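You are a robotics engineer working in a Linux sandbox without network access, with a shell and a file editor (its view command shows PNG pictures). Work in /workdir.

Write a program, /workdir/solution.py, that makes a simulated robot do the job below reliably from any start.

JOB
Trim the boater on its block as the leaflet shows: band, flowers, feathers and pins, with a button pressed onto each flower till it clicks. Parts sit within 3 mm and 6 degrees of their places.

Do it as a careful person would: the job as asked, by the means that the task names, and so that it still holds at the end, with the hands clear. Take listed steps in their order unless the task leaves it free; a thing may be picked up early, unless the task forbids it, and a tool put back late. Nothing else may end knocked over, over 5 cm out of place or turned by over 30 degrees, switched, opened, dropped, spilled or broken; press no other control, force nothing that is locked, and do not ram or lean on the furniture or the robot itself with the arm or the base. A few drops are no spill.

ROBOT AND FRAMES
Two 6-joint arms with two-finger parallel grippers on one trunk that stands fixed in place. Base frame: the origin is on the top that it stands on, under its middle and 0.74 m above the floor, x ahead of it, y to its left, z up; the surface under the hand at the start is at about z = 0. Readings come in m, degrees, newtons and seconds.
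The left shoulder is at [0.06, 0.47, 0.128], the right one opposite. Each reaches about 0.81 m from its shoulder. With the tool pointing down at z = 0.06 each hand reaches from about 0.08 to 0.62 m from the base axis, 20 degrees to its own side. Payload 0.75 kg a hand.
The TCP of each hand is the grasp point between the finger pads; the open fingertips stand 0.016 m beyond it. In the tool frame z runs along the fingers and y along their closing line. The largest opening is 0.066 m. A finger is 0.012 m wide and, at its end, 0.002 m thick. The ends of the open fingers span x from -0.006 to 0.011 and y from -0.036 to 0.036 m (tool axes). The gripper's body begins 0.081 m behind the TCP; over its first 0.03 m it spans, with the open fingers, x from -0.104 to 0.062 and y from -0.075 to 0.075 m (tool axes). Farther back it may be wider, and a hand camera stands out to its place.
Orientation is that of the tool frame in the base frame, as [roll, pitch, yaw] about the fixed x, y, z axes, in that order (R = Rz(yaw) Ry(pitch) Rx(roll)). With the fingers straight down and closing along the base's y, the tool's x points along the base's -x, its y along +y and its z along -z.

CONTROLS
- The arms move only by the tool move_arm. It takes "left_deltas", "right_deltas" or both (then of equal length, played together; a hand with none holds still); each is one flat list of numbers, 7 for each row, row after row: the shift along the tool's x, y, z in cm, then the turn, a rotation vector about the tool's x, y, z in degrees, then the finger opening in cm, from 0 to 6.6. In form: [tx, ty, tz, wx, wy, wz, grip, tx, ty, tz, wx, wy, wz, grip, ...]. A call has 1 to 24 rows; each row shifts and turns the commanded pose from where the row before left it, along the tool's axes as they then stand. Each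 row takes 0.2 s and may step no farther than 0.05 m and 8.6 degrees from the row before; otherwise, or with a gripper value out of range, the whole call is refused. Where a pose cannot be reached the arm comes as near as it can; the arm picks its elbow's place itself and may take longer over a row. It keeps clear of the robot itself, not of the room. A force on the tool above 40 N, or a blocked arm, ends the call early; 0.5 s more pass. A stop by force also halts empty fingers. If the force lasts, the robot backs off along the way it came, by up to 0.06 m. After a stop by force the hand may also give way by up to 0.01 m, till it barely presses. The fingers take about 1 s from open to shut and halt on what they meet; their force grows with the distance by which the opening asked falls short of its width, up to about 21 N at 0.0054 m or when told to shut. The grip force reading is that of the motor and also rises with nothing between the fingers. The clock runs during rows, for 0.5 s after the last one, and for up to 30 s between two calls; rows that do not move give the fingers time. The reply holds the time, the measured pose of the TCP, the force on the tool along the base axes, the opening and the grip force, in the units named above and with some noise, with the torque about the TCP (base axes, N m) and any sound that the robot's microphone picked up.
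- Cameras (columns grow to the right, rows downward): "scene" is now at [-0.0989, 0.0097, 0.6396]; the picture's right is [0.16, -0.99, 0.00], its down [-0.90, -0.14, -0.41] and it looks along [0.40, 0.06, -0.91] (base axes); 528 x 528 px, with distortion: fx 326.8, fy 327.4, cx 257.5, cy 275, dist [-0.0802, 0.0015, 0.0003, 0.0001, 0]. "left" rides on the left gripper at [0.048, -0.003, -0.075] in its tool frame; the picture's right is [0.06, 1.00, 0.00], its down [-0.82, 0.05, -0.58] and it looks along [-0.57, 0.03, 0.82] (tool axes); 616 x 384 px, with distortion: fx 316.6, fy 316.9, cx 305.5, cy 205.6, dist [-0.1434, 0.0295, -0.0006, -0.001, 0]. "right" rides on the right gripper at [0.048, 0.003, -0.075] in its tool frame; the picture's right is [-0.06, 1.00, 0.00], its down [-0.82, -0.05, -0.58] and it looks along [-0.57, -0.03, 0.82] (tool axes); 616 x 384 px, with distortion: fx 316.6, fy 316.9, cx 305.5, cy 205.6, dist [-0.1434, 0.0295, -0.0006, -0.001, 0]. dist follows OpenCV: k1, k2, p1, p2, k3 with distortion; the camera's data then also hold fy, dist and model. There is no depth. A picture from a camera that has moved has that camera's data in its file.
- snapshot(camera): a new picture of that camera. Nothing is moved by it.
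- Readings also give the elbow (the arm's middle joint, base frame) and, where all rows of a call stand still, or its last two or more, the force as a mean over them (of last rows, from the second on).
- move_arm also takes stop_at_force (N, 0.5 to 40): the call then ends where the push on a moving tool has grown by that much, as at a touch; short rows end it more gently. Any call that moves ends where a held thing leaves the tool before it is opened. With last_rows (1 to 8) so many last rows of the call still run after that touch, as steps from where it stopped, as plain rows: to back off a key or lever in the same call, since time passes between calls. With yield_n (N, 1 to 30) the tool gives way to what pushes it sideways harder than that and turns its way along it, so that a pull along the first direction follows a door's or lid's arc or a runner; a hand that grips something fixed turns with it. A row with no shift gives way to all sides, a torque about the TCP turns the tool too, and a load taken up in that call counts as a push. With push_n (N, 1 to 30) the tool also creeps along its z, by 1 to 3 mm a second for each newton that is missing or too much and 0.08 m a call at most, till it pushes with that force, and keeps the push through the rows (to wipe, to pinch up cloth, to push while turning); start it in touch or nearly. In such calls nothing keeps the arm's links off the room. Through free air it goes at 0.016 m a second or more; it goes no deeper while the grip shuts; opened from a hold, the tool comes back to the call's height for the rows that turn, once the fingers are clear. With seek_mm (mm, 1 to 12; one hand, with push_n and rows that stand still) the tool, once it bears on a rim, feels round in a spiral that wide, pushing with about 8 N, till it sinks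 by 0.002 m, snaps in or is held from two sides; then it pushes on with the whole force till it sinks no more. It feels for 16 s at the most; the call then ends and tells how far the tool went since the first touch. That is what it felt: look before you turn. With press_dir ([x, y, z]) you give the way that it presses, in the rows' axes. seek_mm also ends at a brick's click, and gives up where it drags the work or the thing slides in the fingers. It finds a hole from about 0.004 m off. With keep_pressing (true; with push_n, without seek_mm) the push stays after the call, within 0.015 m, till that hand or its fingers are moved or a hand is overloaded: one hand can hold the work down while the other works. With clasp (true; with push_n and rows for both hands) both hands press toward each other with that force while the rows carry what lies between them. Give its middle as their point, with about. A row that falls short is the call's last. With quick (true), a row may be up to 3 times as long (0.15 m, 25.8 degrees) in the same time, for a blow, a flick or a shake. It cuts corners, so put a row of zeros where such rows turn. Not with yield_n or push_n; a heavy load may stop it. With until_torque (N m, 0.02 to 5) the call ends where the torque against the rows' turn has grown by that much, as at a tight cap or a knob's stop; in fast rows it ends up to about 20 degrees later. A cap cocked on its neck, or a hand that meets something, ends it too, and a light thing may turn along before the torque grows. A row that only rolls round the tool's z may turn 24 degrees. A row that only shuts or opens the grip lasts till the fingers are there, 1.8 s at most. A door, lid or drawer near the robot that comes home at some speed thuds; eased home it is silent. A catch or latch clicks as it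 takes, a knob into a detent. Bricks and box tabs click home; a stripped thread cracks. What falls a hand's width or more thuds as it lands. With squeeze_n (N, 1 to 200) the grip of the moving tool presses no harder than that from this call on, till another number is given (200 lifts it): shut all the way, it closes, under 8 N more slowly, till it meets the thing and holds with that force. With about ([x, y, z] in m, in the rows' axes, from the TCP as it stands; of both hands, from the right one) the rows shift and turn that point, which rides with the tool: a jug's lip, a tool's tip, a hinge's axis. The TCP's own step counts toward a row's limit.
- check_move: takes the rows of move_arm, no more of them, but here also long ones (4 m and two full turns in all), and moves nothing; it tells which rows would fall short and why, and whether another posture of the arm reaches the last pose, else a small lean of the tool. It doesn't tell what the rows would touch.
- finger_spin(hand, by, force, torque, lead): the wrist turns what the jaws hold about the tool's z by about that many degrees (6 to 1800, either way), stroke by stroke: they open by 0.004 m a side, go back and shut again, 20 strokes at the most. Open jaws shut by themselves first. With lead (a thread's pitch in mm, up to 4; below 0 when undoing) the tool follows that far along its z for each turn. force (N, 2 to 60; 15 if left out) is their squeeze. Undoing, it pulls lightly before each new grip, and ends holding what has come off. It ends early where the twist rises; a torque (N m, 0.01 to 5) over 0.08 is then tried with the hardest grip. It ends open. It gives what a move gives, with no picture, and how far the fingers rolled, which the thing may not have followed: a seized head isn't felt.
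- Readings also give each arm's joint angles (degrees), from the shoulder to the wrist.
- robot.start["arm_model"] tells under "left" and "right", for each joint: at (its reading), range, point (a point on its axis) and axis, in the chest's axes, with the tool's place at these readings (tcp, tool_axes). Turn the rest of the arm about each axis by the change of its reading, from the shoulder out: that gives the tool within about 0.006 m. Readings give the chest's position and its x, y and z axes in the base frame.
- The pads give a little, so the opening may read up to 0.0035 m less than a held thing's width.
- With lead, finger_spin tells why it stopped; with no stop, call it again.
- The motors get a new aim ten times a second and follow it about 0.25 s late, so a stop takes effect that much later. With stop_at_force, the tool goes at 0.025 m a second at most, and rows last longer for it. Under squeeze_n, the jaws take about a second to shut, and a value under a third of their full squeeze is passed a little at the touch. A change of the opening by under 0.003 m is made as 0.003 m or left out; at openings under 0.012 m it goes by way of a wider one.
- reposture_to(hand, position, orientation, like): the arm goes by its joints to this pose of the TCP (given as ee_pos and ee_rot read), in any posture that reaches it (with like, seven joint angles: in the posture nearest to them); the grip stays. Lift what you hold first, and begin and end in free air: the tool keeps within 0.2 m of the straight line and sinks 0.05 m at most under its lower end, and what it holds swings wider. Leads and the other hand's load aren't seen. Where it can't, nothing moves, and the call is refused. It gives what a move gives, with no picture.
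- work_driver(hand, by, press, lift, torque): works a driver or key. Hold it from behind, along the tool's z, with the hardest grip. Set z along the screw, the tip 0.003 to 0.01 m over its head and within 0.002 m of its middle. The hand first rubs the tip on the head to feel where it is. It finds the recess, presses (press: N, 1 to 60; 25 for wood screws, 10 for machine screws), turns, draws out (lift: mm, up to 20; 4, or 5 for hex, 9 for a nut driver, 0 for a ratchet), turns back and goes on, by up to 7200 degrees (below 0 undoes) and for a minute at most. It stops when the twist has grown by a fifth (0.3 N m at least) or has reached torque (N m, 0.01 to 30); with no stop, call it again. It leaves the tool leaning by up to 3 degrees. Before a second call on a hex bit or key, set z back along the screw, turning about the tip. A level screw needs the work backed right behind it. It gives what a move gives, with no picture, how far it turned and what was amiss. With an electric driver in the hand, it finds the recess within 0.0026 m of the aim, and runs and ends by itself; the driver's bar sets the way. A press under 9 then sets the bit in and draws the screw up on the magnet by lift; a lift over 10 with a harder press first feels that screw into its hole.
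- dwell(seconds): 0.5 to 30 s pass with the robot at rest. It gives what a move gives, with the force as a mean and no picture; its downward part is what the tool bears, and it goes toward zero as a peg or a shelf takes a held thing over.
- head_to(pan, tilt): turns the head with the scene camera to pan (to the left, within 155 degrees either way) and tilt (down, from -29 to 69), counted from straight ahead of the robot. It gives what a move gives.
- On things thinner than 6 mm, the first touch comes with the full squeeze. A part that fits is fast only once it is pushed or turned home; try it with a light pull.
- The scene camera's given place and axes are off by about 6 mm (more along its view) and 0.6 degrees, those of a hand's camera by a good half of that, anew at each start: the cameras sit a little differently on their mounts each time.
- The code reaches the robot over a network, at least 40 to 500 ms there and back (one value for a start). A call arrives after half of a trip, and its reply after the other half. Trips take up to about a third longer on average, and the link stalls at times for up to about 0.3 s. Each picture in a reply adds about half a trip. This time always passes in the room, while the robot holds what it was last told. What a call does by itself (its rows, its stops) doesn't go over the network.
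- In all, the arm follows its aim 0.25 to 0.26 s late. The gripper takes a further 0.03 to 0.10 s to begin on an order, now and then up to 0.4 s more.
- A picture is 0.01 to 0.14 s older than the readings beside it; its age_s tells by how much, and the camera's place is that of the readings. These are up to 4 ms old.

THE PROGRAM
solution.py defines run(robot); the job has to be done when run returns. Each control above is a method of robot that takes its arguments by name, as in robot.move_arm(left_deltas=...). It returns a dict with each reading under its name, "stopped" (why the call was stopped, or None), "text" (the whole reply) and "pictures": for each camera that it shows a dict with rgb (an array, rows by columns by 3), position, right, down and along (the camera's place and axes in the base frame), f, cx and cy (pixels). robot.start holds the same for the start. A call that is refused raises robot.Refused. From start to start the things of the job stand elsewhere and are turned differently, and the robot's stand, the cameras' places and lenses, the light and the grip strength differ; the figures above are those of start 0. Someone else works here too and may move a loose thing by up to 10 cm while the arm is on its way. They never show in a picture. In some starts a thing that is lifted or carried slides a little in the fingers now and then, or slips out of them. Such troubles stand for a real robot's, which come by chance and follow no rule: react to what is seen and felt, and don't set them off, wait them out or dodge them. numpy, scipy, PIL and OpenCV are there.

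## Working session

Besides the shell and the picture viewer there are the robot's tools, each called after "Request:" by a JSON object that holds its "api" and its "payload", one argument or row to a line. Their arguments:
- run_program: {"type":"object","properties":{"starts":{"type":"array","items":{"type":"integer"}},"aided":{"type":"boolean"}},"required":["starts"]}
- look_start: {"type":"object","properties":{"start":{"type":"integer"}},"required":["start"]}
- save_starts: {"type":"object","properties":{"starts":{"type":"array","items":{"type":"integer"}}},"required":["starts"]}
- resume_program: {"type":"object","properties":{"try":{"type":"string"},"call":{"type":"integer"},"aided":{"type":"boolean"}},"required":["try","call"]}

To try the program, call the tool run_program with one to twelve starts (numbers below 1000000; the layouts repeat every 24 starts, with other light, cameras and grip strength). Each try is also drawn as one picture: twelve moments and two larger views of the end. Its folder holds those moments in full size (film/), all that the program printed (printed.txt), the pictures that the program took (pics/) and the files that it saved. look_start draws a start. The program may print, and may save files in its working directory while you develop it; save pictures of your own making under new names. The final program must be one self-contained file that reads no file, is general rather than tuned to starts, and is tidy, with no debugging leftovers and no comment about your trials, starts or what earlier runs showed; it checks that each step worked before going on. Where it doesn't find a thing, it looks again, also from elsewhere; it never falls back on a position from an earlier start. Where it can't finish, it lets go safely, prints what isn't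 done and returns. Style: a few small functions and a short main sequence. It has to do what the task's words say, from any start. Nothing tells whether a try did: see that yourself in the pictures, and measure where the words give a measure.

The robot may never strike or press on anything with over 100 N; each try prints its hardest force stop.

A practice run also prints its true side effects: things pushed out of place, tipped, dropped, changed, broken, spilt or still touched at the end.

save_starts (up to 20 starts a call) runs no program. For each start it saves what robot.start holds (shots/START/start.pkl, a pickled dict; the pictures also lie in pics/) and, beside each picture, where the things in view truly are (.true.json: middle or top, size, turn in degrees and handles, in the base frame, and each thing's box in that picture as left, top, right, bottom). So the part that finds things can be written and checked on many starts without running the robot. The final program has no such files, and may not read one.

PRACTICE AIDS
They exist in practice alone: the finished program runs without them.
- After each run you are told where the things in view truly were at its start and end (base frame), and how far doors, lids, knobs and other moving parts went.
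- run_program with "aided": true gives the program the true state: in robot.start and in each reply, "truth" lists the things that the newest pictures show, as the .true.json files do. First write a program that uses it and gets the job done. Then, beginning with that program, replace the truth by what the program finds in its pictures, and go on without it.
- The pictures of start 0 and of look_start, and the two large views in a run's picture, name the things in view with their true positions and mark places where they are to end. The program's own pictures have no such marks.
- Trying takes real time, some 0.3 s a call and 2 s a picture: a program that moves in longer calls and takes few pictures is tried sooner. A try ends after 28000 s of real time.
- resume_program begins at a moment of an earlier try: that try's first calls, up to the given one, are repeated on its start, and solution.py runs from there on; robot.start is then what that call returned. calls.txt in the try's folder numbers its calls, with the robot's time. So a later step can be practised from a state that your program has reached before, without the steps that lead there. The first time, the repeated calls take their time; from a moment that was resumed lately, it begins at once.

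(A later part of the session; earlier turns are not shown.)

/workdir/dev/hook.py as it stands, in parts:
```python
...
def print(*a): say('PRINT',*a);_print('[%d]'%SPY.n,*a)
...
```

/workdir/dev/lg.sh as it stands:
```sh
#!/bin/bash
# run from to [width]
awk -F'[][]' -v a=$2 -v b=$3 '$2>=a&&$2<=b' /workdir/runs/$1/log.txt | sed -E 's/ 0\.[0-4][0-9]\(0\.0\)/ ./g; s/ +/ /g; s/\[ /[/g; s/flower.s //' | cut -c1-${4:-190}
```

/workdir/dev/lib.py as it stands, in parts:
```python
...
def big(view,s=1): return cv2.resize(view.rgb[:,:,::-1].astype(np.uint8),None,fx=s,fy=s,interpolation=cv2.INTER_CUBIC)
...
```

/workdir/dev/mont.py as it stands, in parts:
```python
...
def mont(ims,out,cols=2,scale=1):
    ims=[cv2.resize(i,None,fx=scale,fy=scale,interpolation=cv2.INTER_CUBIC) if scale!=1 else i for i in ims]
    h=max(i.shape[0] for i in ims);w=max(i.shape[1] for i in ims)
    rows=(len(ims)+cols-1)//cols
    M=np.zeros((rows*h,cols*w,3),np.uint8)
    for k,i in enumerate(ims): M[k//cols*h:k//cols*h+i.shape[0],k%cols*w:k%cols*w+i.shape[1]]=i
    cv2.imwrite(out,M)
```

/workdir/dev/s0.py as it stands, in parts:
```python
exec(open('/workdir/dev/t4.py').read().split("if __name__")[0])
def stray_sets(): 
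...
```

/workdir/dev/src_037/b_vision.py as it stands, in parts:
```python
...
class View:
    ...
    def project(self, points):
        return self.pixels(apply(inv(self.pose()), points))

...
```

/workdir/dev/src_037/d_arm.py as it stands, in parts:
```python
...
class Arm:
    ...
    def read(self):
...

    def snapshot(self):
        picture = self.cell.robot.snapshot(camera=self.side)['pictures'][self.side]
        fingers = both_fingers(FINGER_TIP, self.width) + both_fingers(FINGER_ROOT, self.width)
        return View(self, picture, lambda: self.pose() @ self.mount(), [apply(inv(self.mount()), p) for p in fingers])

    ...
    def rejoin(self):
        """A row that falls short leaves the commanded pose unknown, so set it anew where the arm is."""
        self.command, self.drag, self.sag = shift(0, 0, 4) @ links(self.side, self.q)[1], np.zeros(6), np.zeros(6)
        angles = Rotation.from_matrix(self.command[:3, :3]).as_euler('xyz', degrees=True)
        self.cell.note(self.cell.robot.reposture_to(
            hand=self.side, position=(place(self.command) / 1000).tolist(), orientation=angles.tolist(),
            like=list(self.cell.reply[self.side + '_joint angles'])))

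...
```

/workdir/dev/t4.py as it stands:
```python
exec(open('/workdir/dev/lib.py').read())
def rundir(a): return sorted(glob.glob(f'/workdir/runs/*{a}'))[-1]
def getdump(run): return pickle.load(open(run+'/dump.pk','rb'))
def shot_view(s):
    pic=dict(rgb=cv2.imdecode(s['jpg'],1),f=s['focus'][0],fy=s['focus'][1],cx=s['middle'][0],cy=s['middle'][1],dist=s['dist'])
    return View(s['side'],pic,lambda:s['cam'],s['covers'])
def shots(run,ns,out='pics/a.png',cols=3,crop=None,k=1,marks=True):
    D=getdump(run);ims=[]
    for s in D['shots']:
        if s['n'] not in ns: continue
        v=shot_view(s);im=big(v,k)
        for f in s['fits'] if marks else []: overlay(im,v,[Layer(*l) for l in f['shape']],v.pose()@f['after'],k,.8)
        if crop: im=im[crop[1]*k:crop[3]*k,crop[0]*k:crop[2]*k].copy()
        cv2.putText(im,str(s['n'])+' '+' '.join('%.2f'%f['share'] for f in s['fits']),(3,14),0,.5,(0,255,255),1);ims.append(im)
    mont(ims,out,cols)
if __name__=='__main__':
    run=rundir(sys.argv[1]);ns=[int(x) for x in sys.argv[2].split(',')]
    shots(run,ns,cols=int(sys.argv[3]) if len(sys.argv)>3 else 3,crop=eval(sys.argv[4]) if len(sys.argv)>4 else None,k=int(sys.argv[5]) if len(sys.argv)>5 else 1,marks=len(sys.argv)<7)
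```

Request:
{"api": "run_program", "payload": {
  "starts": [132,133,134,135,136,137,138,139,140,141],
  "aided": true
}}

```text
start 132: the program ran to its end; ended at 1811 s after 869 calls; force stops 0; side effects: none; picture: runs/037_start132/film.png
truly, at the start (base frame, m): navy hat band middle [0.197, 0.283, 0.013], turned -104.0 degrees; green feather middle [0.413, 0.322, 0.07], turned -90.0 degrees; pearl hat pin middle [0.412, 0.222, 0.038], turned -90.0 degrees; purple feather middle [0.413, 0.272, 0.07], turned -90.0 degrees; pearl hat pin middle [0.412, 0.172, 0.038], turned -90.0 degrees; red felt flower middle [0.412, -0.287, 0.006], turned -137.0 degrees; yellow felt flower middle [0.244, -0.305, 0.006], turned 81.0 degrees; pink felt flower middle [0.147, -0.174, 0.006], turned -128.0 degrees; blue felt flower middle [0.155, -0.04, 0.006], turned -116.0 degrees; gilt press button middle [0.18, -0.109, 0.007], turned 19.0 degrees; gilt press button middle [0.536, -0.446, 0.007], turned -4.0 degrees; gilt press button middle [0.187, -0.426, 0.007], turned -79.0 degrees; gilt press button middle [0.342, -0.207, 0.007], turned 164.0 degrees; plain boater middle [0.342, -0.03, 0.055], turned -90.0 degrees; feather holder middle [0.412, 0.247, 0.014], turned -90.0 degrees; leaflet middle [0.595, -0.188, 0.133], turned -93.0 degrees
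truly, at the end (base frame, m): navy hat band middle [0.342, -0.034, 0.038], turned -89.0 degrees; green feather middle [0.413, 0.322, 0.07], turned -90.0 degrees; pearl hat pin middle [0.412, 0.222, 0.038], turned -90.0 degrees; purple feather middle [0.413, 0.272, 0.07], turned -90.0 degrees; pearl hat pin middle [0.412, 0.172, 0.038], turned -90.0 degrees; red felt flower middle [0.279, 0.057, 0.031], turned -30.0 degrees; yellow felt flower middle [0.245, 0.003, 0.031], turned 90.0 degrees; pink felt flower middle [0.246, -0.066, 0.031], turned -87.0 degrees; blue felt flower middle [0.282, -0.121, 0.031], turned -88.0 degrees; gilt press button middle [0.28, 0.057, 0.044], turned 40.0 degrees; gilt press button middle [0.246, -0.066, 0.044], turned 3.0 degrees; gilt press button middle [0.187, -0.426, 0.007], turned -79.0 degrees; gilt press button middle [0.245, 0.002, 0.044], turned 109.0 degrees; long brim piece middle [0.34, -0.52, 0.012], turned 0.0 degrees; short brim piece middle [0.34, -0.44, 0.012], turned 90.0 degrees; short brim piece middle [0.34, -0.6, 0.012], turned 90.0 degrees
[423] the blue flower's button is not to be seen; trying again
[486] the blue flower's button is not to be seen; trying again
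[547] the blue flower's button is not to be seen; trying again
[610] the blue flower's button is not to be seen; trying again
[674] the blue flower's button is not to be seen; trying again
[738] the blue flower's button is not to be seen; trying again
[804] the blue flower's button is not to be seen; trying again
[866] the blue flower's button is not to be seen; trying again
[868] Not done: blue flower's button, band, first pin, second pin, green feather, purple feather
[869] hat yaw 1 | bba -0,1,0 y0 t0 | rfl -1,1,0 y-1 t0 | yfl -1,1,0 y-1 t0 | pfl -1,1,0 y2 t0 | bfl -1,-1,0 y1 t0 | rbu 0,1,0 y0 t0 | ybu -1,0,0 y0 t0 | pbu -1,1,0 y0 t0
[869] calls 869 pictures 233 time 1811.0 cpu 274 MB 197

start 133: the program ran to its end; ended at 1558 s after 808 calls; force stops 0; side effects: none; picture: runs/037_start133/film.png
truly, at the start (base frame, m): navy hat band middle [0.127, 0.245, 0.013], turned -68.0 degrees; green feather middle [0.356, 0.308, 0.07], turned -86.0 degrees; pearl hat pin middle [0.362, 0.208, 0.038], turned -86.0 degrees; purple feather middle [0.36, 0.258, 0.07], turned -86.0 degrees; pearl hat pin middle [0.366, 0.158, 0.038], turned -86.0 degrees; red felt flower middle [0.124, -0.158, 0.006], turned -173.0 degrees; yellow felt flower middle [0.234, -0.344, 0.006], turned -90.0 degrees; pink felt flower middle [0.188, -0.242, 0.006], turned 76.0 degrees; blue felt flower middle [0.052, -0.208, 0.006], turned 177.0 degrees; gilt press button middle [0.448, -0.001, 0.007], turned 110.0 degrees; gilt press button middle [0.392, -0.255, 0.007], turned -157.0 degrees; gilt press button middle [0.143, -0.36, 0.007], turned -22.0 degrees; gilt press button middle [0.296, -0.373, 0.007], turned -1.0 degrees; plain boater middle [0.292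, -0.03, 0.055], turned -90.0 degrees; feather holder middle [0.36, 0.233, 0.014], turned -86.0 degrees; leaflet middle [0.553, -0.252, 0.133], turned -89.0 degrees
truly, at the end (base frame, m): navy hat band middle [0.293, -0.036, 0.038], turned -88.0 degrees; green feather middle [0.277, -0.125, 0.093], turned 2.0 degrees; pearl hat pin middle [0.307, 0.063, 0.061], turned -87.0 degrees; purple feather middle [0.315, -0.124, 0.093], turned 1.0 degrees; pearl hat pin middle [0.27, 0.062, 0.061], turned -57.0 degrees; red felt flower middle [0.229, 0.056, 0.031], turned 89.0 degrees; yellow felt flower middle [0.195, 0.001, 0.031], turned -89.0 degrees; pink felt flower middle [0.197, -0.067, 0.031], turned 152.0 degrees; blue felt flower middle [0.234, -0.121, 0.031], turned 150.0 degrees; gilt press button middle [0.195, 0.001, 0.044], turned 118.0 degrees; gilt press button middle [0.229, 0.057, 0.044], turned -150.0 degrees; gilt press button middle [0.234, -0.121, 0.044], turned -132.0 degrees; gilt press button middle [0.197, -0.067, 0.044], turned 124.0 degrees; long brim piece middle [0.29, -0.52, 0.012], turned 0.0 degrees; short brim piece middle [0.29, -0.44, 0.012], turned 90.0 degrees; short brim piece middle [0.29, -0.6, 0.012], turned 90.0 degrees
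[807] The boater is trimmed.
[808] hat yaw 2 | bba 1,-2,0 y0 t0 | rfl 1,-0,0 y-3 t0 | yfl -0,0,0 y-1 t0 | pfl -1,1,0 y0 t0 | bfl -1,-1,0 y-2 t0 | rbu 1,1,0 y0 t0 | ybu -0,0,0 y0 t0 | pbu -1,1,0 y0 t0 | bbu -1,-1,0 y0 t0 | fpi -1,-2,-0 y0 t0 | spi 0,-2,-0 y0 t0 | gfe 1,-1,0 y0 t0 | pfe 1,-2,0 y-1 t0
[808] calls 808 pictures 183 time 1557.9 cpu 196 MB 698

start 134: the program ran to its end; ended at 1212 s after 720 calls; force stops 0; side effects: none; picture: runs/037_start134/film.png
truly, at the start (base frame, m): navy hat band middle [0.206, 0.282, 0.013], turned -21.0 degrees; green feather middle [0.38, 0.431, 0.07], turned -72.0 degrees; pearl hat pin middle [0.409, 0.335, 0.038], turned -72.0 degrees; purple feather middle [0.395, 0.383, 0.07], turned -72.0 degrees; pearl hat pin middle [0.425, 0.288, 0.038], turned -72.0 degrees; red felt flower middle [0.156, -0.123, 0.006], turned 66.0 degrees; yellow felt flower middle [0.196, -0.299, 0.006], turned 30.0 degrees; pink felt flower middle [0.309, -0.203, 0.006], turned 117.0 degrees; blue felt flower middle [0.307, -0.313, 0.006], turned 110.0 degrees; gilt press button middle [0.393, -0.152, 0.007], turned 35.0 degrees; gilt press button middle [0.384, -0.25, 0.007], turned 62.0 degrees; gilt press button middle [0.226, -0.196, 0.007], turned -20.0 degrees; gilt press button middle [0.401, -0.205, 0.007], turned -169.0 degrees; plain boater middle [0.342, 0.02, 0.055], turned -90.0 degrees; leaflet middle [0.59, -0.183, 0.133], turned -91.0 degrees; short brim piece middle [0.34, -0.39, 0.012], turned 90.0 degrees
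truly, at the end (base frame, m): navy hat band middle [0.342, 0.015, 0.038], turned -90.0 degrees; green feather middle [0.323, -0.074, 0.093], turned 5.0 degrees; pearl hat pin middle [0.36, 0.114, 0.061], turned -93.0 degrees; purple feather middle [0.361, -0.074, 0.093], turned 4.0 degrees; pearl hat pin middle [0.322, 0.113, 0.061], turned -29.0 degrees; red felt flower middle [0.28, 0.107, 0.031], turned 90.0 degrees; yellow felt flower middle [0.246, 0.053, 0.031], turned 90.0 degrees; pink felt flower middle [0.246, -0.016, 0.031], turned -150.0 degrees; blue felt flower middle [0.281, -0.07, 0.031], turned -150.0 degrees; gilt press button middle [0.246, 0.053, 0.044], turned -18.0 degrees; gilt press button middle [0.282, -0.07, 0.044], turned 143.0 degrees; gilt press button middle [0.246, -0.016, 0.044], turned 46.0 degrees; gilt press button middle [0.281, 0.107, 0.044], turned -96.0 degrees; long brim piece middle [0.34, -0.47, 0.012], turned 0.0 degrees; short brim piece middle [0.34, -0.55, 0.012], turned 90.0 degrees; short brim piece middle [0.34, -0.39, 0.012], turned 90.0 degrees
[719] The boater is trimmed.
[720] hat yaw 0 | bba 0,0,0 y0 t0 | rfl -1,-0,0 y0 t0 | yfl -0,-0,0 y0 t0 | pfl -0,-1,0 y0 t0 | bfl -0,-1,0 y0 t0 | rbu -0,-0,0 y0 t0 | ybu -0,-0,0 y0 t0 | pbu -0,-1,0 y0 t0 | bbu 1,-1,0 y0 t0 | fpi -1,0,-0 y0 t0 | spi -1,-0,-0 y0 t0 | gfe 0,0,0 y5 t0 | pfe 0,0,0 y4 t0
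[720] calls 720 pictures 158 time 1212.2 cpu 170 MB 662

start 135: the program ran to its end; ended at 1322 s after 764 calls; force stops 0; side effects: none; picture: runs/037_start135/film.png
truly, at the start (base frame, m): navy hat band middle [0.138, 0.273, 0.013], turned -167.0 degrees; green feather middle [0.424, 0.365, 0.07], turned -89.0 degrees; pearl hat pin middle [0.424, 0.265, 0.038], turned -89.0 degrees; purple feather middle [0.425, 0.315, 0.07], turned -89.0 degrees; pearl hat pin middle [0.425, 0.215, 0.038], turned -89.0 degrees; red felt flower middle [0.346, -0.28, 0.006], turned -20.0 degrees; yellow felt flower middle [0.386, -0.155, 0.006], turned -178.0 degrees; pink felt flower middle [0.189, 0.12, 0.006], turned 53.0 degrees; blue felt flower middle [0.09, -0.089, 0.006], turned 14.0 degrees; gilt press button middle [0.327, -0.188, 0.007], turned -102.0 degrees; gilt press button middle [0.181, -0.073, 0.007], turned -16.0 degrees; gilt press button middle [0.278, -0.284, 0.007], turned 3.0 degrees; gilt press button middle [0.421, -0.27, 0.007], turned 8.0 degrees; plain boater middle [0.342, 0.02, 0.055], turned -90.0 degrees; leaflet middle [0.593, -0.191, 0.133], turned -92.0 degrees; feather holder middle [0.424, 0.29, 0.014], turned -89.0 degrees
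truly, at the end (base frame, m): navy hat band middle [0.343, 0.015, 0.038], turned -89.0 degrees; green feather middle [0.326, -0.075, 0.093], turned 1.0 degrees; pearl hat pin middle [0.36, 0.114, 0.061], turned -117.0 degrees; purple feather middle [0.364, -0.074, 0.093], turned 0.0 degrees; pearl hat pin middle [0.322, 0.113, 0.061], turned -89.0 degrees; red felt flower middle [0.282, 0.109, 0.031], turned 90.0 degrees; yellow felt flower middle [0.247, 0.054, 0.031], turned -91.0 degrees; pink felt flower middle [0.247, -0.014, 0.031], turned -31.0 degrees; blue felt flower middle [0.282, -0.069, 0.031], turned -90.0 degrees; gilt press button middle [0.247, 0.054, 0.044], turned -19.0 degrees; gilt press button middle [0.282, 0.109, 0.044], turned 54.0 degrees; gilt press button middle [0.282, -0.069, 0.044], turned 69.0 degrees; gilt press button middle [0.247, -0.014, 0.044], turned 7.0 degrees; long brim piece middle [0.34, -0.47, 0.012], turned 0.0 degrees; short brim piece middle [0.34, -0.55, 0.012], turned 90.0 degrees; short brim piece middle [0.34, -0.39, 0.012], turned 90.0 degrees
[27] the band is not where it was; trying again
[763] The boater is trimmed.
[764] hat yaw 0 | bba 0,-1,0 y1 t0 | rfl -0,1,0 y0 t0 | yfl -0,-0,0 y-1 t0 | pfl -0,0,0 y-1 t0 | bfl -0,-1,0 y0 t0 | rbu -0,1,0 y0 t0 | ybu -0,-0,0 y0 t0 | pbu -0,0,0 y0 t0 | bbu -0,-1,0 y0 t0 | fpi -2,-0,-0 y0 t0 | spi -2,-2,-0 y0 t0 | gfe 2,-2,0 y1 t0 | pfe 2,-1,0 y0 t0
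[764] calls 764 pictures 160 time 1321.8 cpu 173 MB 484

start 136: the program ran to its end; ended at 1407 s after 747 calls; force stops 0; side effects: none; picture: runs/037_start136/film.png
truly, at the start (base frame, m): navy hat band middle [0.191, 0.291, 0.013], turned 30.0 degrees; green feather middle [0.421, 0.385, 0.07], turned -90.0 degrees; pearl hat pin middle [0.42, 0.285, 0.038], turned -90.0 degrees; purple feather middle [0.421, 0.335, 0.07], turned -90.0 degrees; pearl hat pin middle [0.42, 0.235, 0.038], turned -90.0 degrees; red felt flower middle [0.192, -0.011, 0.006], turned -152.0 degrees; yellow felt flower middle [0.094, -0.294, 0.006], turned 39.0 degrees; pink felt flower middle [0.182, -0.224, 0.006], turned 63.0 degrees; blue felt flower middle [0.422, -0.291, 0.006], turned -64.0 degrees; gilt press button middle [0.432, 0.145, 0.007], turned 86.0 degrees; gilt press button middle [0.407, -0.211, 0.007], turned 167.0 degrees; gilt press button middle [0.332, -0.134, 0.007], turned 40.0 degrees; gilt press button middle [0.239, -0.167, 0.007], turned -165.0 degrees; plain boater middle [0.342, 0.02, 0.055], turned -90.0 degrees; feather holder middle [0.42, 0.31, 0.014], turned -90.0 degrees; leaflet middle [0.588, -0.153, 0.133], turned -90.0 degrees
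truly, at the end (base frame, m): navy hat band middle [0.342, 0.016, 0.038], turned -91.0 degrees; green feather middle [0.322, -0.073, 0.093], turned -3.0 degrees; pearl hat pin middle [0.363, 0.114, 0.061], turned -121.0 degrees; purple feather middle [0.36, -0.074, 0.093], turned -1.0 degrees; pearl hat pin middle [0.325, 0.115, 0.061], turned -87.0 degrees; red felt flower middle [0.281, 0.109, 0.031], turned -30.0 degrees; yellow felt flower middle [0.245, 0.055, 0.031], turned 149.0 degrees; pink felt flower middle [0.245, -0.014, 0.031], turned 149.0 degrees; blue felt flower middle [0.281, -0.069, 0.031], turned -30.0 degrees; gilt press button middle [0.28, -0.068, 0.044], turned -157.0 degrees; gilt press button middle [0.245, 0.055, 0.044], turned 109.0 degrees; gilt press button middle [0.245, -0.014, 0.044], turned 147.0 degrees; gilt press button middle [0.281, 0.109, 0.044], turned -107.0 degrees; long brim piece middle [0.34, -0.47, 0.012], turned 0.0 degrees; short brim piece middle [0.34, -0.55, 0.012], turned 90.0 degrees; short brim piece middle [0.34, -0.39, 0.012], turned 90.0 degrees
[401] the blue flower's button is not where it was; trying again
[746] The boater is trimmed.
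[747] hat yaw 0 | bba 1,0,0 y-1 t0 | rfl 1,1,0 y0 t0 | yfl -0,1,0 y-1 t0 | pfl -0,0,0 y-1 t0 | bfl 1,-1,0 y0 t0 | rbu 1,1,0 y0 t0 | ybu -0,1,0 y0 t0 | pbu -0,0,0 y0 t0 | bbu -0,0,0 y0 t0 | fpi 3,-0,-0 y0 t0 BAD | spi 3,0,-0 y0 t0 BAD | gfe 0,0,0 y-3 t0 | pfe 0,-1,0 y-1 t0
[747] calls 747 pictures 163 time 1406.7 cpu 177 MB 668

start 137: the program ran to its end; ended at 1407 s after 769 calls; force stops 0; side effects: none; picture: runs/037_start137/film.png
truly, at the start (base frame, m): navy hat band middle [0.173, 0.271, 0.013], turned -8.0 degrees; green feather middle [0.416, 0.368, 0.07], turned -84.0 degrees; pearl hat pin middle [0.426, 0.269, 0.038], turned -84.0 degrees; purple feather middle [0.421, 0.319, 0.07], turned -84.0 degrees; pearl hat pin middle [0.431, 0.219, 0.038], turned -84.0 degrees; red felt flower middle [0.444, -0.107, 0.006], turned -85.0 degrees; yellow felt flower middle [0.376, -0.308, 0.006], turned -78.0 degrees; pink felt flower middle [0.355, -0.222, 0.006], turned -28.0 degrees; blue felt flower middle [0.191, -0.043, 0.006], turned 157.0 degrees; gilt press button middle [0.458, -0.34, 0.007], turned 95.0 degrees; gilt press button middle [0.266, -0.313, 0.007], turned -59.0 degrees; gilt press button middle [0.288, -0.229, 0.007], turned -166.0 degrees; gilt press button middle [0.215, -0.1, 0.007], turned 175.0 degrees; plain boater middle [0.342, 0.02, 0.055], turned -90.0 degrees; feather holder middle [0.423, 0.294, 0.014], turned -84.0 degrees; leaflet middle [0.591, -0.161, 0.133], turned -89.0 degrees
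truly, at the end (base frame, m): navy hat band middle [0.342, 0.014, 0.038], turned -90.0 degrees; green feather middle [0.324, -0.075, 0.093], turned 0.0 degrees; pearl hat pin middle [0.361, 0.113, 0.061], turned -93.0 degrees; purple feather middle [0.362, -0.075, 0.093], turned 1.0 degrees; pearl hat pin middle [0.323, 0.113, 0.061], turned -26.0 degrees; red felt flower middle [0.281, 0.108, 0.031], turned -150.0 degrees; yellow felt flower middle [0.246, 0.053, 0.031], turned 31.0 degrees; pink felt flower middle [0.247, -0.016, 0.031], turned -89.0 degrees; blue felt flower middle [0.282, -0.07, 0.031], turned 151.0 degrees; gilt press button middle [0.247, -0.016, 0.044], turned 113.0 degrees; gilt press button middle [0.246, 0.053, 0.044], turned 67.0 degrees; gilt press button middle [0.282, -0.07, 0.044], turned -145.0 degrees; gilt press button middle [0.281, 0.107, 0.044], turned -128.0 degrees; long brim piece middle [0.34, -0.47, 0.012], turned 0.0 degrees; short brim piece middle [0.34, -0.55, 0.012], turned 90.0 degrees; short brim piece middle [0.34, -0.39, 0.012], turned 90.0 degrees
[22] the band is not where it was; trying again
[768] The boater is trimmed.
[769] hat yaw 0 | bba 0,-1,0 y0 t0 | rfl -0,1,0 y0 t0 | yfl -0,-0,0 y1 t0 | pfl 1,-1,0 y1 t0 | bfl 1,-1,0 y1 t0 | rbu -0,-0,0 y0 t0 | ybu -0,-0,0 y0 t0 | pbu 1,-1,0 y0 t0 | bbu 1,-1,0 y0 t0 | fpi 0,-0,-0 y0 t0 | spi 0,-0,-0 y0 t0 | gfe 1,-1,0 y0 t0 | pfe 1,-1,0 y1 t0
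[769] calls 769 pictures 168 time 1406.9 cpu 195 MB 617

start 138: the program ran to its end; ended at 781 s after 234 calls; force stops 0; side effects: none; picture: runs/037_start138/film.png
truly, at the start (base frame, m): navy hat band middle [0.247, 0.316, 0.013], turned 76.0 degrees; green feather middle [0.432, 0.385, 0.07], turned -90.0 degrees; pearl hat pin middle [0.43, 0.285, 0.038], turned -90.0 degrees; purple feather middle [0.432, 0.335, 0.07], turned -90.0 degrees; pearl hat pin middle [0.43, 0.235, 0.038], turned -90.0 degrees; red felt flower middle [0.256, -0.173, 0.006], turned -156.0 degrees; yellow felt flower middle [0.343, -0.306, 0.006], turned -102.0 degrees; pink felt flower middle [0.125, 0.005, 0.006], turned -105.0 degrees; blue felt flower middle [0.24, -0.268, 0.006], turned -50.0 degrees; gilt press button middle [0.339, -0.237, 0.007], turned -164.0 degrees; gilt press button middle [0.435, -0.15, 0.007], turned -95.0 degrees; gilt press button middle [0.403, -0.307, 0.007], turned -8.0 degrees; gilt press button middle [0.066, -0.133, 0.007], turned 92.0 degrees; plain boater middle [0.342, 0.02, 0.055], turned -90.0 degrees; leaflet middle [0.594, -0.143, 0.133], turned -89.0 degrees; short brim piece middle [0.34, -0.39, 0.012], turned 90.0 degrees
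truly, at the end (base frame, m): navy hat band middle [0.342, 0.016, 0.038], turned -90.0 degrees; green feather middle [0.432, 0.385, 0.07], turned -90.0 degrees; pearl hat pin middle [0.43, 0.285, 0.038], turned -90.0 degrees; purple feather middle [0.432, 0.335, 0.07], turned -90.0 degrees; pearl hat pin middle [0.43, 0.235, 0.038], turned -90.0 degrees; red felt flower middle [0.281, 0.109, 0.031], turned -91.0 degrees; yellow felt flower middle [0.246, 0.051, 0.045], turned -22.0 degrees; pink felt flower middle [0.125, 0.005, 0.006], turned -105.0 degrees; blue felt flower middle [0.24, -0.268, 0.006], turned -50.0 degrees; gilt press button middle [0.339, -0.237, 0.007], turned -164.0 degrees; gilt press button middle [0.435, -0.15, 0.007], turned -95.0 degrees; gilt press button middle [0.403, -0.307, 0.007], turned -8.0 degrees; gilt press button middle [0.066, -0.133, 0.007], turned 92.0 degrees; long brim piece middle [0.34, -0.47, 0.012], turned 0.0 degrees; short brim piece middle [0.34, -0.55, 0.012], turned 90.0 degrees; short brim piece middle [0.34, -0.39, 0.012], turned 90.0 degrees
[150] the right arm was stopped: stopped in row 6 (right hand): the held thing left the tool; the commanded pose is now the measured one; trying again
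[164] the yellow flower is not where it was; trying again
[175] there is no way to take the yellow flower; trying again
[187] there is no way to take the yellow flower; trying again
[198] there is no way to take the yellow flower; trying again
[209] there is no way to take the yellow flower; trying again
[220] there is no way to take the yellow flower; trying again
[231] there is no way to take the yellow flower; trying again
[233] Not done: yellow flower, pink flower, blue flower, red flower's button, yellow flower's button, pink flower's button, blue flower's button, band, first pin, second pin, green feather, purple feather
[234] hat yaw 0 | bba 0,0,0 y0 t0 | rfl -0,1,0 y-1 t0 | yfl -0,-3,14 y8 t46 BAD
[234] calls 234 pictures 65 time 780.2 cpu 419 MB 501

start 139: the program ran to its end; ended at 1554 s after 892 calls; force stops 1, the hardest at 40 N; side effects: none; picture: runs/037_start139/film.png
truly, at the start (base frame, m): navy hat band middle [0.275, 0.395, 0.013], turned -70.0 degrees; green feather middle [0.433, 0.386, 0.07], turned -90.0 degrees; pearl hat pin middle [0.431, 0.286, 0.038], turned -90.0 degrees; purple feather middle [0.433, 0.336, 0.07], turned -90.0 degrees; pearl hat pin middle [0.431, 0.236, 0.038], turned -90.0 degrees; red felt flower middle [0.045, -0.115, 0.006], turned 106.0 degrees; yellow felt flower middle [0.429, -0.132, 0.006], turned -88.0 degrees; pink felt flower middle [0.102, -0.251, 0.006], turned 29.0 degrees; blue felt flower middle [0.282, -0.175, 0.006], turned -7.0 degrees; gilt press button middle [0.193, 0.015, 0.007], turned -53.0 degrees; gilt press button middle [0.39, -0.234, 0.007], turned -68.0 degrees; gilt press button middle [0.336, -0.29, 0.007], turned -115.0 degrees; gilt press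 button middle [0.433, -0.284, 0.007], turned 1.0 degrees; plain boater middle [0.342, 0.02, 0.055], turned -90.0 degrees; feather holder middle [0.431, 0.311, 0.014], turned -90.0 degrees; leaflet middle [0.576, 0.31, 0.133], turned 90.0 degrees
truly, at the end (base frame, m): navy hat band middle [0.342, 0.015, 0.038], turned -91.0 degrees; green feather middle [0.321, -0.074, 0.093], turned -1.0 degrees; pearl hat pin middle [0.363, 0.114, 0.061], turned -120.0 degrees; purple feather middle [0.36, -0.075, 0.093], turned -1.0 degrees; pearl hat pin middle [0.325, 0.114, 0.061], turned -29.0 degrees; red felt flower middle [0.282, 0.109, 0.031], turned -64.0 degrees; yellow felt flower middle [0.246, 0.054, 0.031], turned -30.0 degrees; pink felt flower middle [0.245, -0.014, 0.031], turned 91.0 degrees; blue felt flower middle [0.279, -0.069, 0.031], turned 30.0 degrees; gilt press button middle [0.282, 0.109, 0.044], turned 127.0 degrees; gilt press button middle [0.245, -0.014, 0.044], turned -112.0 degrees; gilt press button middle [0.246, 0.055, 0.044], turned 19.0 degrees; gilt press button middle [0.28, -0.068, 0.044], turned 97.0 degrees; long brim piece middle [0.34, -0.47, 0.012], turned 0.0 degrees; short brim piece middle [0.34, -0.55, 0.012], turned 90.0 degrees; short brim piece middle [0.34, -0.39, 0.012], turned 90.0 degrees
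[34] the left arm was stopped: stopped in row 5 (left hand): the held thing left the tool; the commanded pose is now the measured one; trying again
[60] the left arm was stopped: a pose was out of reach; trying again
[371] the left arm was stopped: stopped in row 1 (left hand): the force on the tool passed its limit at 40 N (the readings are from after the stop); the commanded pose is now the measured one; trying again
[891] The boater is trimmed.
[892] hat yaw -1 | bba 0,0,0 y0 t0 | rfl -1,1,0 y27 t0 BAD | yfl -1,-1,0 y1 t0 | pfl -1,-0,0 y2 t0 | bfl -1,-1,0 y1 t0 | rbu -1,1,0 y0 t0 | ybu -1,0,0 y0 t0 | pbu -1,-0,0 y0 t0 | bbu 0,0,0 y0 t0 | fpi 0,1,-0 y0 t0 | spi 0,0,-0 y0 t0 | gfe -0,-0,0 y0 t0 | pfe 1,-1,0 y0 t0
[892] calls 892 pictures 208 time 1554.2 cpu 251 MB 657

start 140: the program ran to its end; ended at 1199 s after 656 calls; force stops 0; side effects: none; picture: runs/037_start140/film.png
truly, at the start (base frame, m): navy hat band middle [0.241, 0.274, 0.013], turned -12.0 degrees; green feather middle [0.424, 0.376, 0.07], turned -89.0 degrees; pearl hat pin middle [0.425, 0.276, 0.038], turned -89.0 degrees; purple feather middle [0.425, 0.326, 0.07], turned -89.0 degrees; pearl hat pin middle [0.426, 0.226, 0.038], turned -89.0 degrees; red felt flower middle [0.143, -0.329, 0.006], turned -114.0 degrees; yellow felt flower middle [0.157, -0.194, 0.006], turned 146.0 degrees; pink felt flower middle [0.151, 0.098, 0.006], turned -102.0 degrees; blue felt flower middle [0.323, -0.197, 0.006], turned -173.0 degrees; gilt press button middle [0.191, -0.066, 0.007], turned -37.0 degrees; gilt press button middle [0.151, -0.103, 0.007], turned -23.0 degrees; gilt press button middle [0.352, -0.127, 0.007], turned 0.0 degrees; gilt press button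 middle [0.336, -0.254, 0.007], turned -59.0 degrees; plain boater middle [0.342, 0.02, 0.055], turned -90.0 degrees; feather holder middle [0.424, 0.301, 0.014], turned -89.0 degrees; leaflet middle [0.59, -0.18, 0.133], turned -88.0 degrees
truly, at the end (base frame, m): navy hat band middle [0.342, 0.017, 0.038], turned -89.0 degrees; green feather middle [0.324, -0.073, 0.093], turned 5.0 degrees; pearl hat pin middle [0.359, 0.117, 0.061], turned -121.0 degrees; purple feather middle [0.362, -0.072, 0.093], turned 3.0 degrees; pearl hat pin middle [0.322, 0.116, 0.061], turned -86.0 degrees; red felt flower middle [0.28, 0.108, 0.031], turned -90.0 degrees; yellow felt flower middle [0.246, 0.053, 0.031], turned -150.0 degrees; pink felt flower middle [0.246, -0.015, 0.031], turned -150.0 degrees; blue felt flower middle [0.283, -0.069, 0.031], turned -29.0 degrees; gilt press button middle [0.245, 0.053, 0.043], turned -16.0 degrees; gilt press button middle [0.28, 0.108, 0.043], turned 30.0 degrees; gilt press button middle [0.247, -0.015, 0.045], turned -152.0 degrees; gilt press button middle [0.283, -0.069, 0.044], turned 12.0 degrees; long brim piece middle [0.34, -0.47, 0.012], turned 0.0 degrees; short brim piece middle [0.34, -0.55, 0.012], turned 90.0 degrees; short brim piece middle [0.34, -0.39, 0.012], turned 90.0 degrees
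[655] The boater is trimmed.
[656] hat yaw 1 | bba -0,1,0 y0 t0 | rfl 0,1,0 y-1 t0 | yfl 0,0,0 y-1 t0 | pfl -1,1,0 y-1 t0 | bfl 0,0,0 y0 t0 | rbu 0,1,-1 y0 t0 | ybu -1,0,-1 y0 t0 | pbu 0,1,1 y0 t0 | bbu 0,0,0 y0 t0 | fpi -0,2,-0 y0 t0 | spi 1,2,-0 y0 t0 | gfe -1,0,0 y4 t0 | pfe -1,1,0 y2 t0
[656] calls 656 pictures 143 time 1198.6 cpu 159 MB 388

start 141: the program ran to its end; ended at 1507 s after 834 calls; force stops 0; side effects: none; picture: runs/037_start141/film.png
truly, at the start (base frame, m): navy hat band middle [0.218, 0.327, 0.013], turned 83.0 degrees; green feather middle [0.378, 0.419, 0.07], turned -83.0 degrees; pearl hat pin middle [0.389, 0.319, 0.038], turned -83.0 degrees; purple feather middle [0.385, 0.369, 0.07], turned -83.0 degrees; pearl hat pin middle [0.396, 0.27, 0.038], turned -83.0 degrees; red felt flower middle [0.134, -0.14, 0.006], turned -150.0 degrees; yellow felt flower middle [0.38, -0.128, 0.006], turned -25.0 degrees; pink felt flower middle [0.142, -0.034, 0.006], turned -33.0 degrees; blue felt flower middle [0.22, -0.208, 0.006], turned 90.0 degrees; gilt press button middle [0.407, 0.183, 0.007], turned 108.0 degrees; gilt press button middle [0.288, -0.215, 0.007], turned 18.0 degrees; gilt press button middle [0.41, -0.322, 0.007], turned 157.0 degrees; gilt press button middle [0.175, -0.256, 0.007], turned 91.0 degrees; feather holder middle [0.386, 0.344, 0.014], turned -83.0 degrees; leaflet middle [0.576, 0.31, 0.133], turned 90.0 degrees; long brim piece middle [0.34, -0.47, 0.012], turned 0.0 degrees
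truly, at the end (base frame, m): navy hat band middle [0.342, 0.016, 0.038], turned -90.0 degrees; green feather middle [0.323, -0.072, 0.093], turned 0.0 degrees; pearl hat pin middle [0.361, 0.115, 0.061], turned -92.0 degrees; purple feather middle [0.361, -0.073, 0.093], turned 1.0 degrees; pearl hat pin middle [0.322, 0.115, 0.061], turned -62.0 degrees; red felt flower middle [0.282, 0.109, 0.031], turned -90.0 degrees; yellow felt flower middle [0.246, 0.055, 0.031], turned 31.0 degrees; pink felt flower middle [0.247, -0.014, 0.031], turned 30.0 degrees; blue felt flower middle [0.281, -0.069, 0.031], turned 91.0 degrees; gilt press button middle [0.282, 0.109, 0.044], turned -173.0 degrees; gilt press button middle [0.246, -0.014, 0.044], turned 41.0 degrees; gilt press button middle [0.282, -0.069, 0.044], turned -173.0 degrees; gilt press button middle [0.247, 0.054, 0.044], turned 9.0 degrees; long brim piece middle [0.34, -0.47, 0.012], turned 0.0 degrees; short brim piece middle [0.34, -0.55, 0.012], turned 90.0 degrees; short brim piece middle [0.34, -0.39, 0.012], turned 90.0 degrees
[252] the red flower's button is not where it was; trying again
[833] The boater is trimmed.
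[834] hat yaw 0 | bba -1,0,0 y0 t0 | rfl -0,1,0 y0 t0 | yfl -1,1,0 y1 t0 | pfl -0,0,0 y0 t0 | bfl -1,-1,0 y1 t0 | rbu -0,1,0 y0 t0 | ybu -0,-0,0 y0 t0 | pbu -1,0,0 y0 t0 | bbu -0,-1,0 y0 t0 | fpi -1,0,-0 y0 t0 | spi -2,0,-0 y0 t0 | gfe -1,1,0 y0 t0 | pfe -1,0,0 y1 t0
[834] calls 834 pictures 181 time 1506.5 cpu 194 MB 255
```

```bash
cd /workdir && dev/lg.sh 037_start139 335 400 175; echo; dev/lg.sh 037_start138 135 176 175 | grep -v survey
```

```text
[340] descend left -0.6 [0.9 0.1 0.4 0.1 0.7 -0. ] [-0.6, 3.6, 0.5]
[341] closed 16.7 [0.7 0. 0.3 0.1 -0.6 0.1]
[344] hold l 1.00(0.0) 0.82(0.1) 0.89(0.2) . 1.00(0.5) 0.91(0.0) 1.00(0.6) red button [182.1 20.6 67.2] yaw -15.8 tilt 0.4 TRUE [178. 22. 74.] -53.0 0 | in hand [0.8 -0.1 0.5 
[346] hold l 1.00(1.0) 0.89(0.6) 0.90(0.1) 0.86(0.1) . 0.88(0.4) 0.96(1.8) red button [281.6 109.7 70.2] yaw -30.2 tilt 1.8 TRUE [278. 111. 77.] -67.0 2 | in hand [1. -0.1 0.7
[349] descend left 0.1 [-0.2 -0.1 -0.1 0.2 -0.3 -0.1] [0.1, 0.2, 3.2]
[350] hold l 1.00(0.3) 0.91(0.3) 0.89(0.1) 0.88(0.0) . 0.94(0.1) 1.00(0.8) red button [285.3 107.9 55.8] yaw -30.3 tilt 0.4 TRUE [282. 109. 63.] -68.0 0 | in hand [0.9 0.2 0.5
[352] descend left -0.5 [0.2 0. 0.4 0.5 -0.1 -0.1] [-0.3, -0.9, 3.8]
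[353] hold l 0.96(0.3) 0.91(0.2) 0.89(0.1) 0.84(0.0) . 0.89(0.1) 1.00(2.0) red button [284.9 107.9 48.2] yaw -30.3 tilt 0.6 TRUE [281. 109. 55.] -68.0 0 | in hand [0.9 0.1 0.6
[356] descend left -0.4 [0.2 0.5 0.4 0.6 -0.1 -0. ] [1.7, -2.0, 4.7]
[357] hold l 1.00(0.7) 0.84(0.4) 0.88(0.1) 0.89(0.1) . 0.75(0.6) 0.93(0.8) red button [285.1 108. 37.9] yaw -30.4 tilt 0.7 TRUE [282. 109. 45.] -68.0 1 | in hand [0.9 -0. 0.6 
[362] rest 0.99(0.4) 0.93(0.3) 0.85(0.3) 0.88(0.1) 1.00(0.1) 0.84(0.4) 0.97(0.5) red button [285.3 107.8 36. ] yaw 29.5 tilt 0.3 TRUE [281. 110. 45.] -67.0 0 off [-0.3 -0. -0.
[362] let go hat [342. 21. 55.] -90.0 0 band [341. 16. 38.] -90.0 0
[365] glance l 1.00(0.4) 0.96(0.3) 0.91(0.1) 0.89(0.1) . 1.00(0.2) 1.00(0.5) red button [285.7 107.9 35.6] yaw 29.4 tilt 0.2 TRUE [281. 110. 45.] -67.0 0
[369] descend left -0.1 [0.2 -0.4 0.1 -0.3 0.1 0. ] [1.7, -2.2, 1.4]
[371] !! move_arm stopped in row 1 (left hand): the force on the tool passed its limit at 40 N (the readings
[371] PRINT the left arm was stopped: stopped in row 1 (left hand): the force on the tool passed its limit at 40 N (the readings are from after the stop); the commanded pose i
[374] rest 1.00(0.7) 0.87(2.3) 0.88(0.7) 0.96(0.7) 0.86(1.3) 0.94(0.5) red flower [287.9 109.1 24.2] yaw 62.9 tilt 0.6 TRUE [284. 111. 31.] 3.0 0 off [-0. 0.4 -0.3 -1. -0.2 34
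[374] inspected red flower False
[374] GRIP red flower left 1 6.5
[376] first l 1.00(0.4) 0.83(0.5) . . 0.95(0.3) 0.96(0.9) red flower [287.6 109.1 24.7] yaw 63.0 tilt 0.7 TRUE [284. 111. 31.] 3.0 0
[376] GRIP red flower left 1 5.2
[378] glance l 1.00(0.4) 0.76(0.4) . . 0.95(0.3) 0.87(0.3) red flower [287.4 109.2 24.9] yaw 62.9 tilt 0.5 TRUE [284. 111. 31.] 3.0 0
[383] descend left 0.4 [0.4 -0.1 -0.5 -0.2 -0.1 -0.1] [1.8, -0.6, 3.6]
[384] closed 39.1 [1.3 -0. 1. -0.2 -0. 0.5]
[387] hold l 0.96(0.7) 0.85(0.6) . . 0.98(0.2) 0.74(1.1) red flower [286.4 110. 77.7] yaw -57.0 tilt 0.6 TRUE [282. 111. 83.] 3.0 0 | in hand [1.1 0.1 1.3 0.2 -0.3 2.2] w40.0
[389] hold l 1.00(0.4) 0.75(0.5) 0.82(0.3) . 0.88(0.3) 0.72(0.6) red flower [288.8 110.8 77. ] yaw -32.1 tilt 1.3 TRUE [285. 112. 82.] 28.0 1 | in hand [1. -0. 1.4 0.4 0.4 1.8
[393] descend left 1.1 [0.2 -0.8 -1.2 -0.3 -0. -0. ] [0.7, -0.2, 3.7]
[394] hold l 0.97(0.4) 0.76(0.2) 0.85(0.2) . 0.76(0.1) 0.78(0.7) red flower [286.6 107.8 55.8] yaw -31.1 tilt 0.2 TRUE [283. 109. 61.] 29.0 1 | in hand [1. -0. 1.5 0.3 0.3 2. 
[397] descend left -0.2 [0.5 0.1 0.1 -0.4 -0.1 0.4] [-1.6, 1.8, 0.7]
[398] hold l 1.00(0.4) 0.78(0.2) 0.88(0.2) . 0.81(0.1) 0.75(1.0) red flower [287.2 108.7 47.5] yaw -31.5 tilt 0.5 TRUE [283. 110. 52.] 29.0 0 | in hand [0.9 -0. 1.6 -0.1 0.6 2

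[136] colour yellow flower red 0.00 yellow 0.95 pink 0.00 blue 0.00
[136] first r 1.00(0.9) . . 0.99(1.8) 0.96(1.7) 1.00(2.2) yellow flower [341.2 -305.3 0.1] yaw 18.1 tilt 0.0 TRUE [343. -306. 6.] -102.0 0
[136] GRIP yellow flower right 0 3.3
[138] glance r . . . 0.98(0.4) yellow flower [341.2 -305.3 0.1] yaw 18.2 tilt 0.0 TRUE [343. -306. 6.] -102.0 0
[143] descend left -0.8 [-0.5 -0.3 0.8 0. -0.5 -0.3] [0.2, -0.1, 3.6]
[144] closed 38.6 [0.2 0. 1.7 0. 0.3 -0.2]
[147] hold r 1.00(0.6) . . 0.91(1.1) yellow flower [340.6 -307. 73.6] yaw 77.3 tilt 1.3 TRUE [343. -308. 79.] -103.0 0 | in hand [-0.1 0.1 2.1 -0.2 1.6 -0.2] w38.4
[150] !! move_arm stopped in row 6 (right hand): the held thing left the tool; the commanded pose is now the
[150] PRINT the right arm was stopped: stopped in row 6 (right hand): the held thing left the tool; the commanded pose is now the measured one; trying again
[157] rest 1.00(1.0) 0.93(0.5) 0.83(0.4) . yellow flower [242.2 53.3 24.8] yaw 78.2 tilt 0.1 TRUE [246. 51. 45.] -22.0 46 off [0. 0. 0. 0. 0. 48.]
[162] rest 1.00(0.4) 0.73(0.1) 0.94(0.5) . yellow flower [242.2 53.5 24.7] yaw 54.1 tilt 0.1 TRUE [246. 51. 45.] -22.0 46 off [0. 0. 0. -0. -0. 24.]
[164] rest 0.99(0.5) 0.96(0.1) 0.82(0.4) . yellow flower [242.2 53.4 24.7] yaw 66.0 tilt 0.1 TRUE [246. 51. 45.] -22.0 46 off [0. -0. -0. -0. -0. 36.]
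[164] PRINT the yellow flower is not where it was; trying again
[168] patch 1 [272. 64. 25.]
[168] trace yellow flower [269.1 63.5 25. ] yaw 66.0 tilt 0.1 TRUE [246. 51. 45.] -22.0 46
[175] patch 3 [268. 38. 20.]
[175] recognised 0.78 [270. 40.1 28.3] tilt 67
[175] EXAMINED yellow flower [270. 40.1 28.3] yaw 69.3 tilt 67.3 TRUE [246. 51. 45.] -22.0 46
[175] PRINT there is no way to take the yellow flower; trying again
```

```bash
cd /workdir && dev/lg.sh 037_start139 400 470 150 | grep -v "descend\|glance\|hold"; python3 - <<'E'
exec(open('/workdir/dev/t4.py').read().split("if __name__")[0])
D=getdump(rundir('037_start139'));side='left'
for n,name,kw,o in D['log']:
    if 366<=n<=373 and side+'_joint angles' in o and name!='snapshot': print(n,np.array(kw.get(side+'_deltas',[]))[:7]*10,np.array(o[side+'_ee_pos'])*1e3,o['left_wrist_force'],o.get('heard'),[(t['centre'],t['yaw']) for t in o.get('truth') or [] if 'red felt' in t['name']])
ims=[]
D=getdump(rundir('037_start138'));S=[s for s in D['shots'] if 150<s['n']<=175]
for s in S[:8]:
    v=shot_view(s);u=v.project(np.array([(243,52,45)],float))[0];r=50 if s['side']=='scene' else 110
    im=cv2.resize(cv2.getRectSubPix(big(v),(2*r,2*r),tuple(map(float,np.clip(u,0,v.size)))),(300,300),interpolation=cv2.INTER_CUBIC)
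    cv2.putText(im,'%d'%(s['n']),(3,14),0,.5,(0,255,255),1);ims.append(im)
mont(ims,'pics/a.png',4)
E
```

```text
[406] rest 1.00(0.3) 0.81(0.3) 0.92(0.3) . 0.87(0.1) 0.86(0.9) red flower [287.5 108.2 24.9] yaw 89.9 tilt 0.8 TRUE [283. 110. 31.] 30.0 0 off [-0.3 0
[406] let go hat [342. 20. 55.] -91.0 0 band [343. 15. 38.] -91.0 0
[408] rest 0.99(0.7) 0.93(0.5) 0.85(0.2) 0.91(0.4) 0.96(0.6) 0.83(0.4) 0.69(0.6) red button [287.7 107.4 36.3] yaw 28.5 tilt 0.3 TRUE [283. 109. 45.] 
[408] inspected red button True
[420] !! move_arm heard: snap
[421] pressed
[423] rest 0.98(0.5) . 0.92(0.4) 0.96(0.4) 0.88(0.4) 0.93(0.7) yellow flower [250.3 54.3 25.1] yaw 29.1 tilt 0.4 TRUE [247. 56. 31.] -31.0 0 off [-0.4
[423] inspected yellow flower True
[423] GRIP yellow button right 0 4.4
[427] first r . . . . . . 1.00(1.0) 1.00(2.1) yellow button [339.2 -291.2 -0. ] yaw -14.7 tilt 0.0 TRUE [336. -290. 7.] -115.0 0
[427] GRIP yellow button right 0 4.1
[434] closed 16.1 [0.1 0. 0.3 0.3 0.3 0.2]
[460] rest 0.97(0.4) 0.89(0.3) 0.89(0.3) . 0.90(0.1) 0.98(0.2) 0.94(1.1) yellow button [249.8 55.5 37.3] yaw 28.9 tilt 0.6 TRUE [247. 57. 45.] 18.0 0 
[460] let go hat [342. 20. 55.] -91.0 0 band [343. 16. 38.] -91.0 0
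366 [ 2.2  1.3  7.6 -0.8 -1.6 -0.2  0. ] [282.4 104.   81.2] [1.1, -0.4, 3.1] None [([0.281, 0.11, 0.031], 31.0)]
367 [ 0.2 -0.6  2.6  1.8  0.3  0.5  0. ] [281.1 102.5  75.3] [-0.6, 0.3, 4.0] None [([0.281, 0.11, 0.031], 31.0)]
368 [-0.2  0.4  1.7 -1.1 -0.6  0.6  0. ] [281.4 102.2  71. ] [2.0, -0.8, 3.7] None [([0.281, 0.11, 0.031], 31.0)]
369 [-0.6  0.5 -2.  -1.1 -2.3 -0.   0. ] [281.3 102.7  70.5] [1.7, -2.2, 1.4] None [([0.281, 0.11, 0.031], 31.0)]
370 [ 2.6  1.9  9.7 -1.2  7.7  0.1  0. ] [280.9 103.7  67.6] [1.6, -3.2, 11.2] None [([0.281, 0.11, 0.031], 31.0)]
371 [ 1.3  0.5  3.9 -2.4  5.  -0.1  0. ] [279.5 102.8  67.6] [1.3, -1.4, 3.8] None [([0.284, 0.111, 0.031], 3.0)]
372 [ -2.4  -1.2 -12.7   4.5  -8.1  -0.3   0. ] [280.  102.9 154.9] [0.4, -0.2, -3.7] None [([0.284, 0.111, 0.031], 3.0)]
373 [ 12.7   1.1  16.5 -37.1 -41.5 -36.1  66. ] [212.5 127.2 110.4] [1.9, -7.4, -0.3] None [([0.284, 0.111, 0.031], 3.0)]
```

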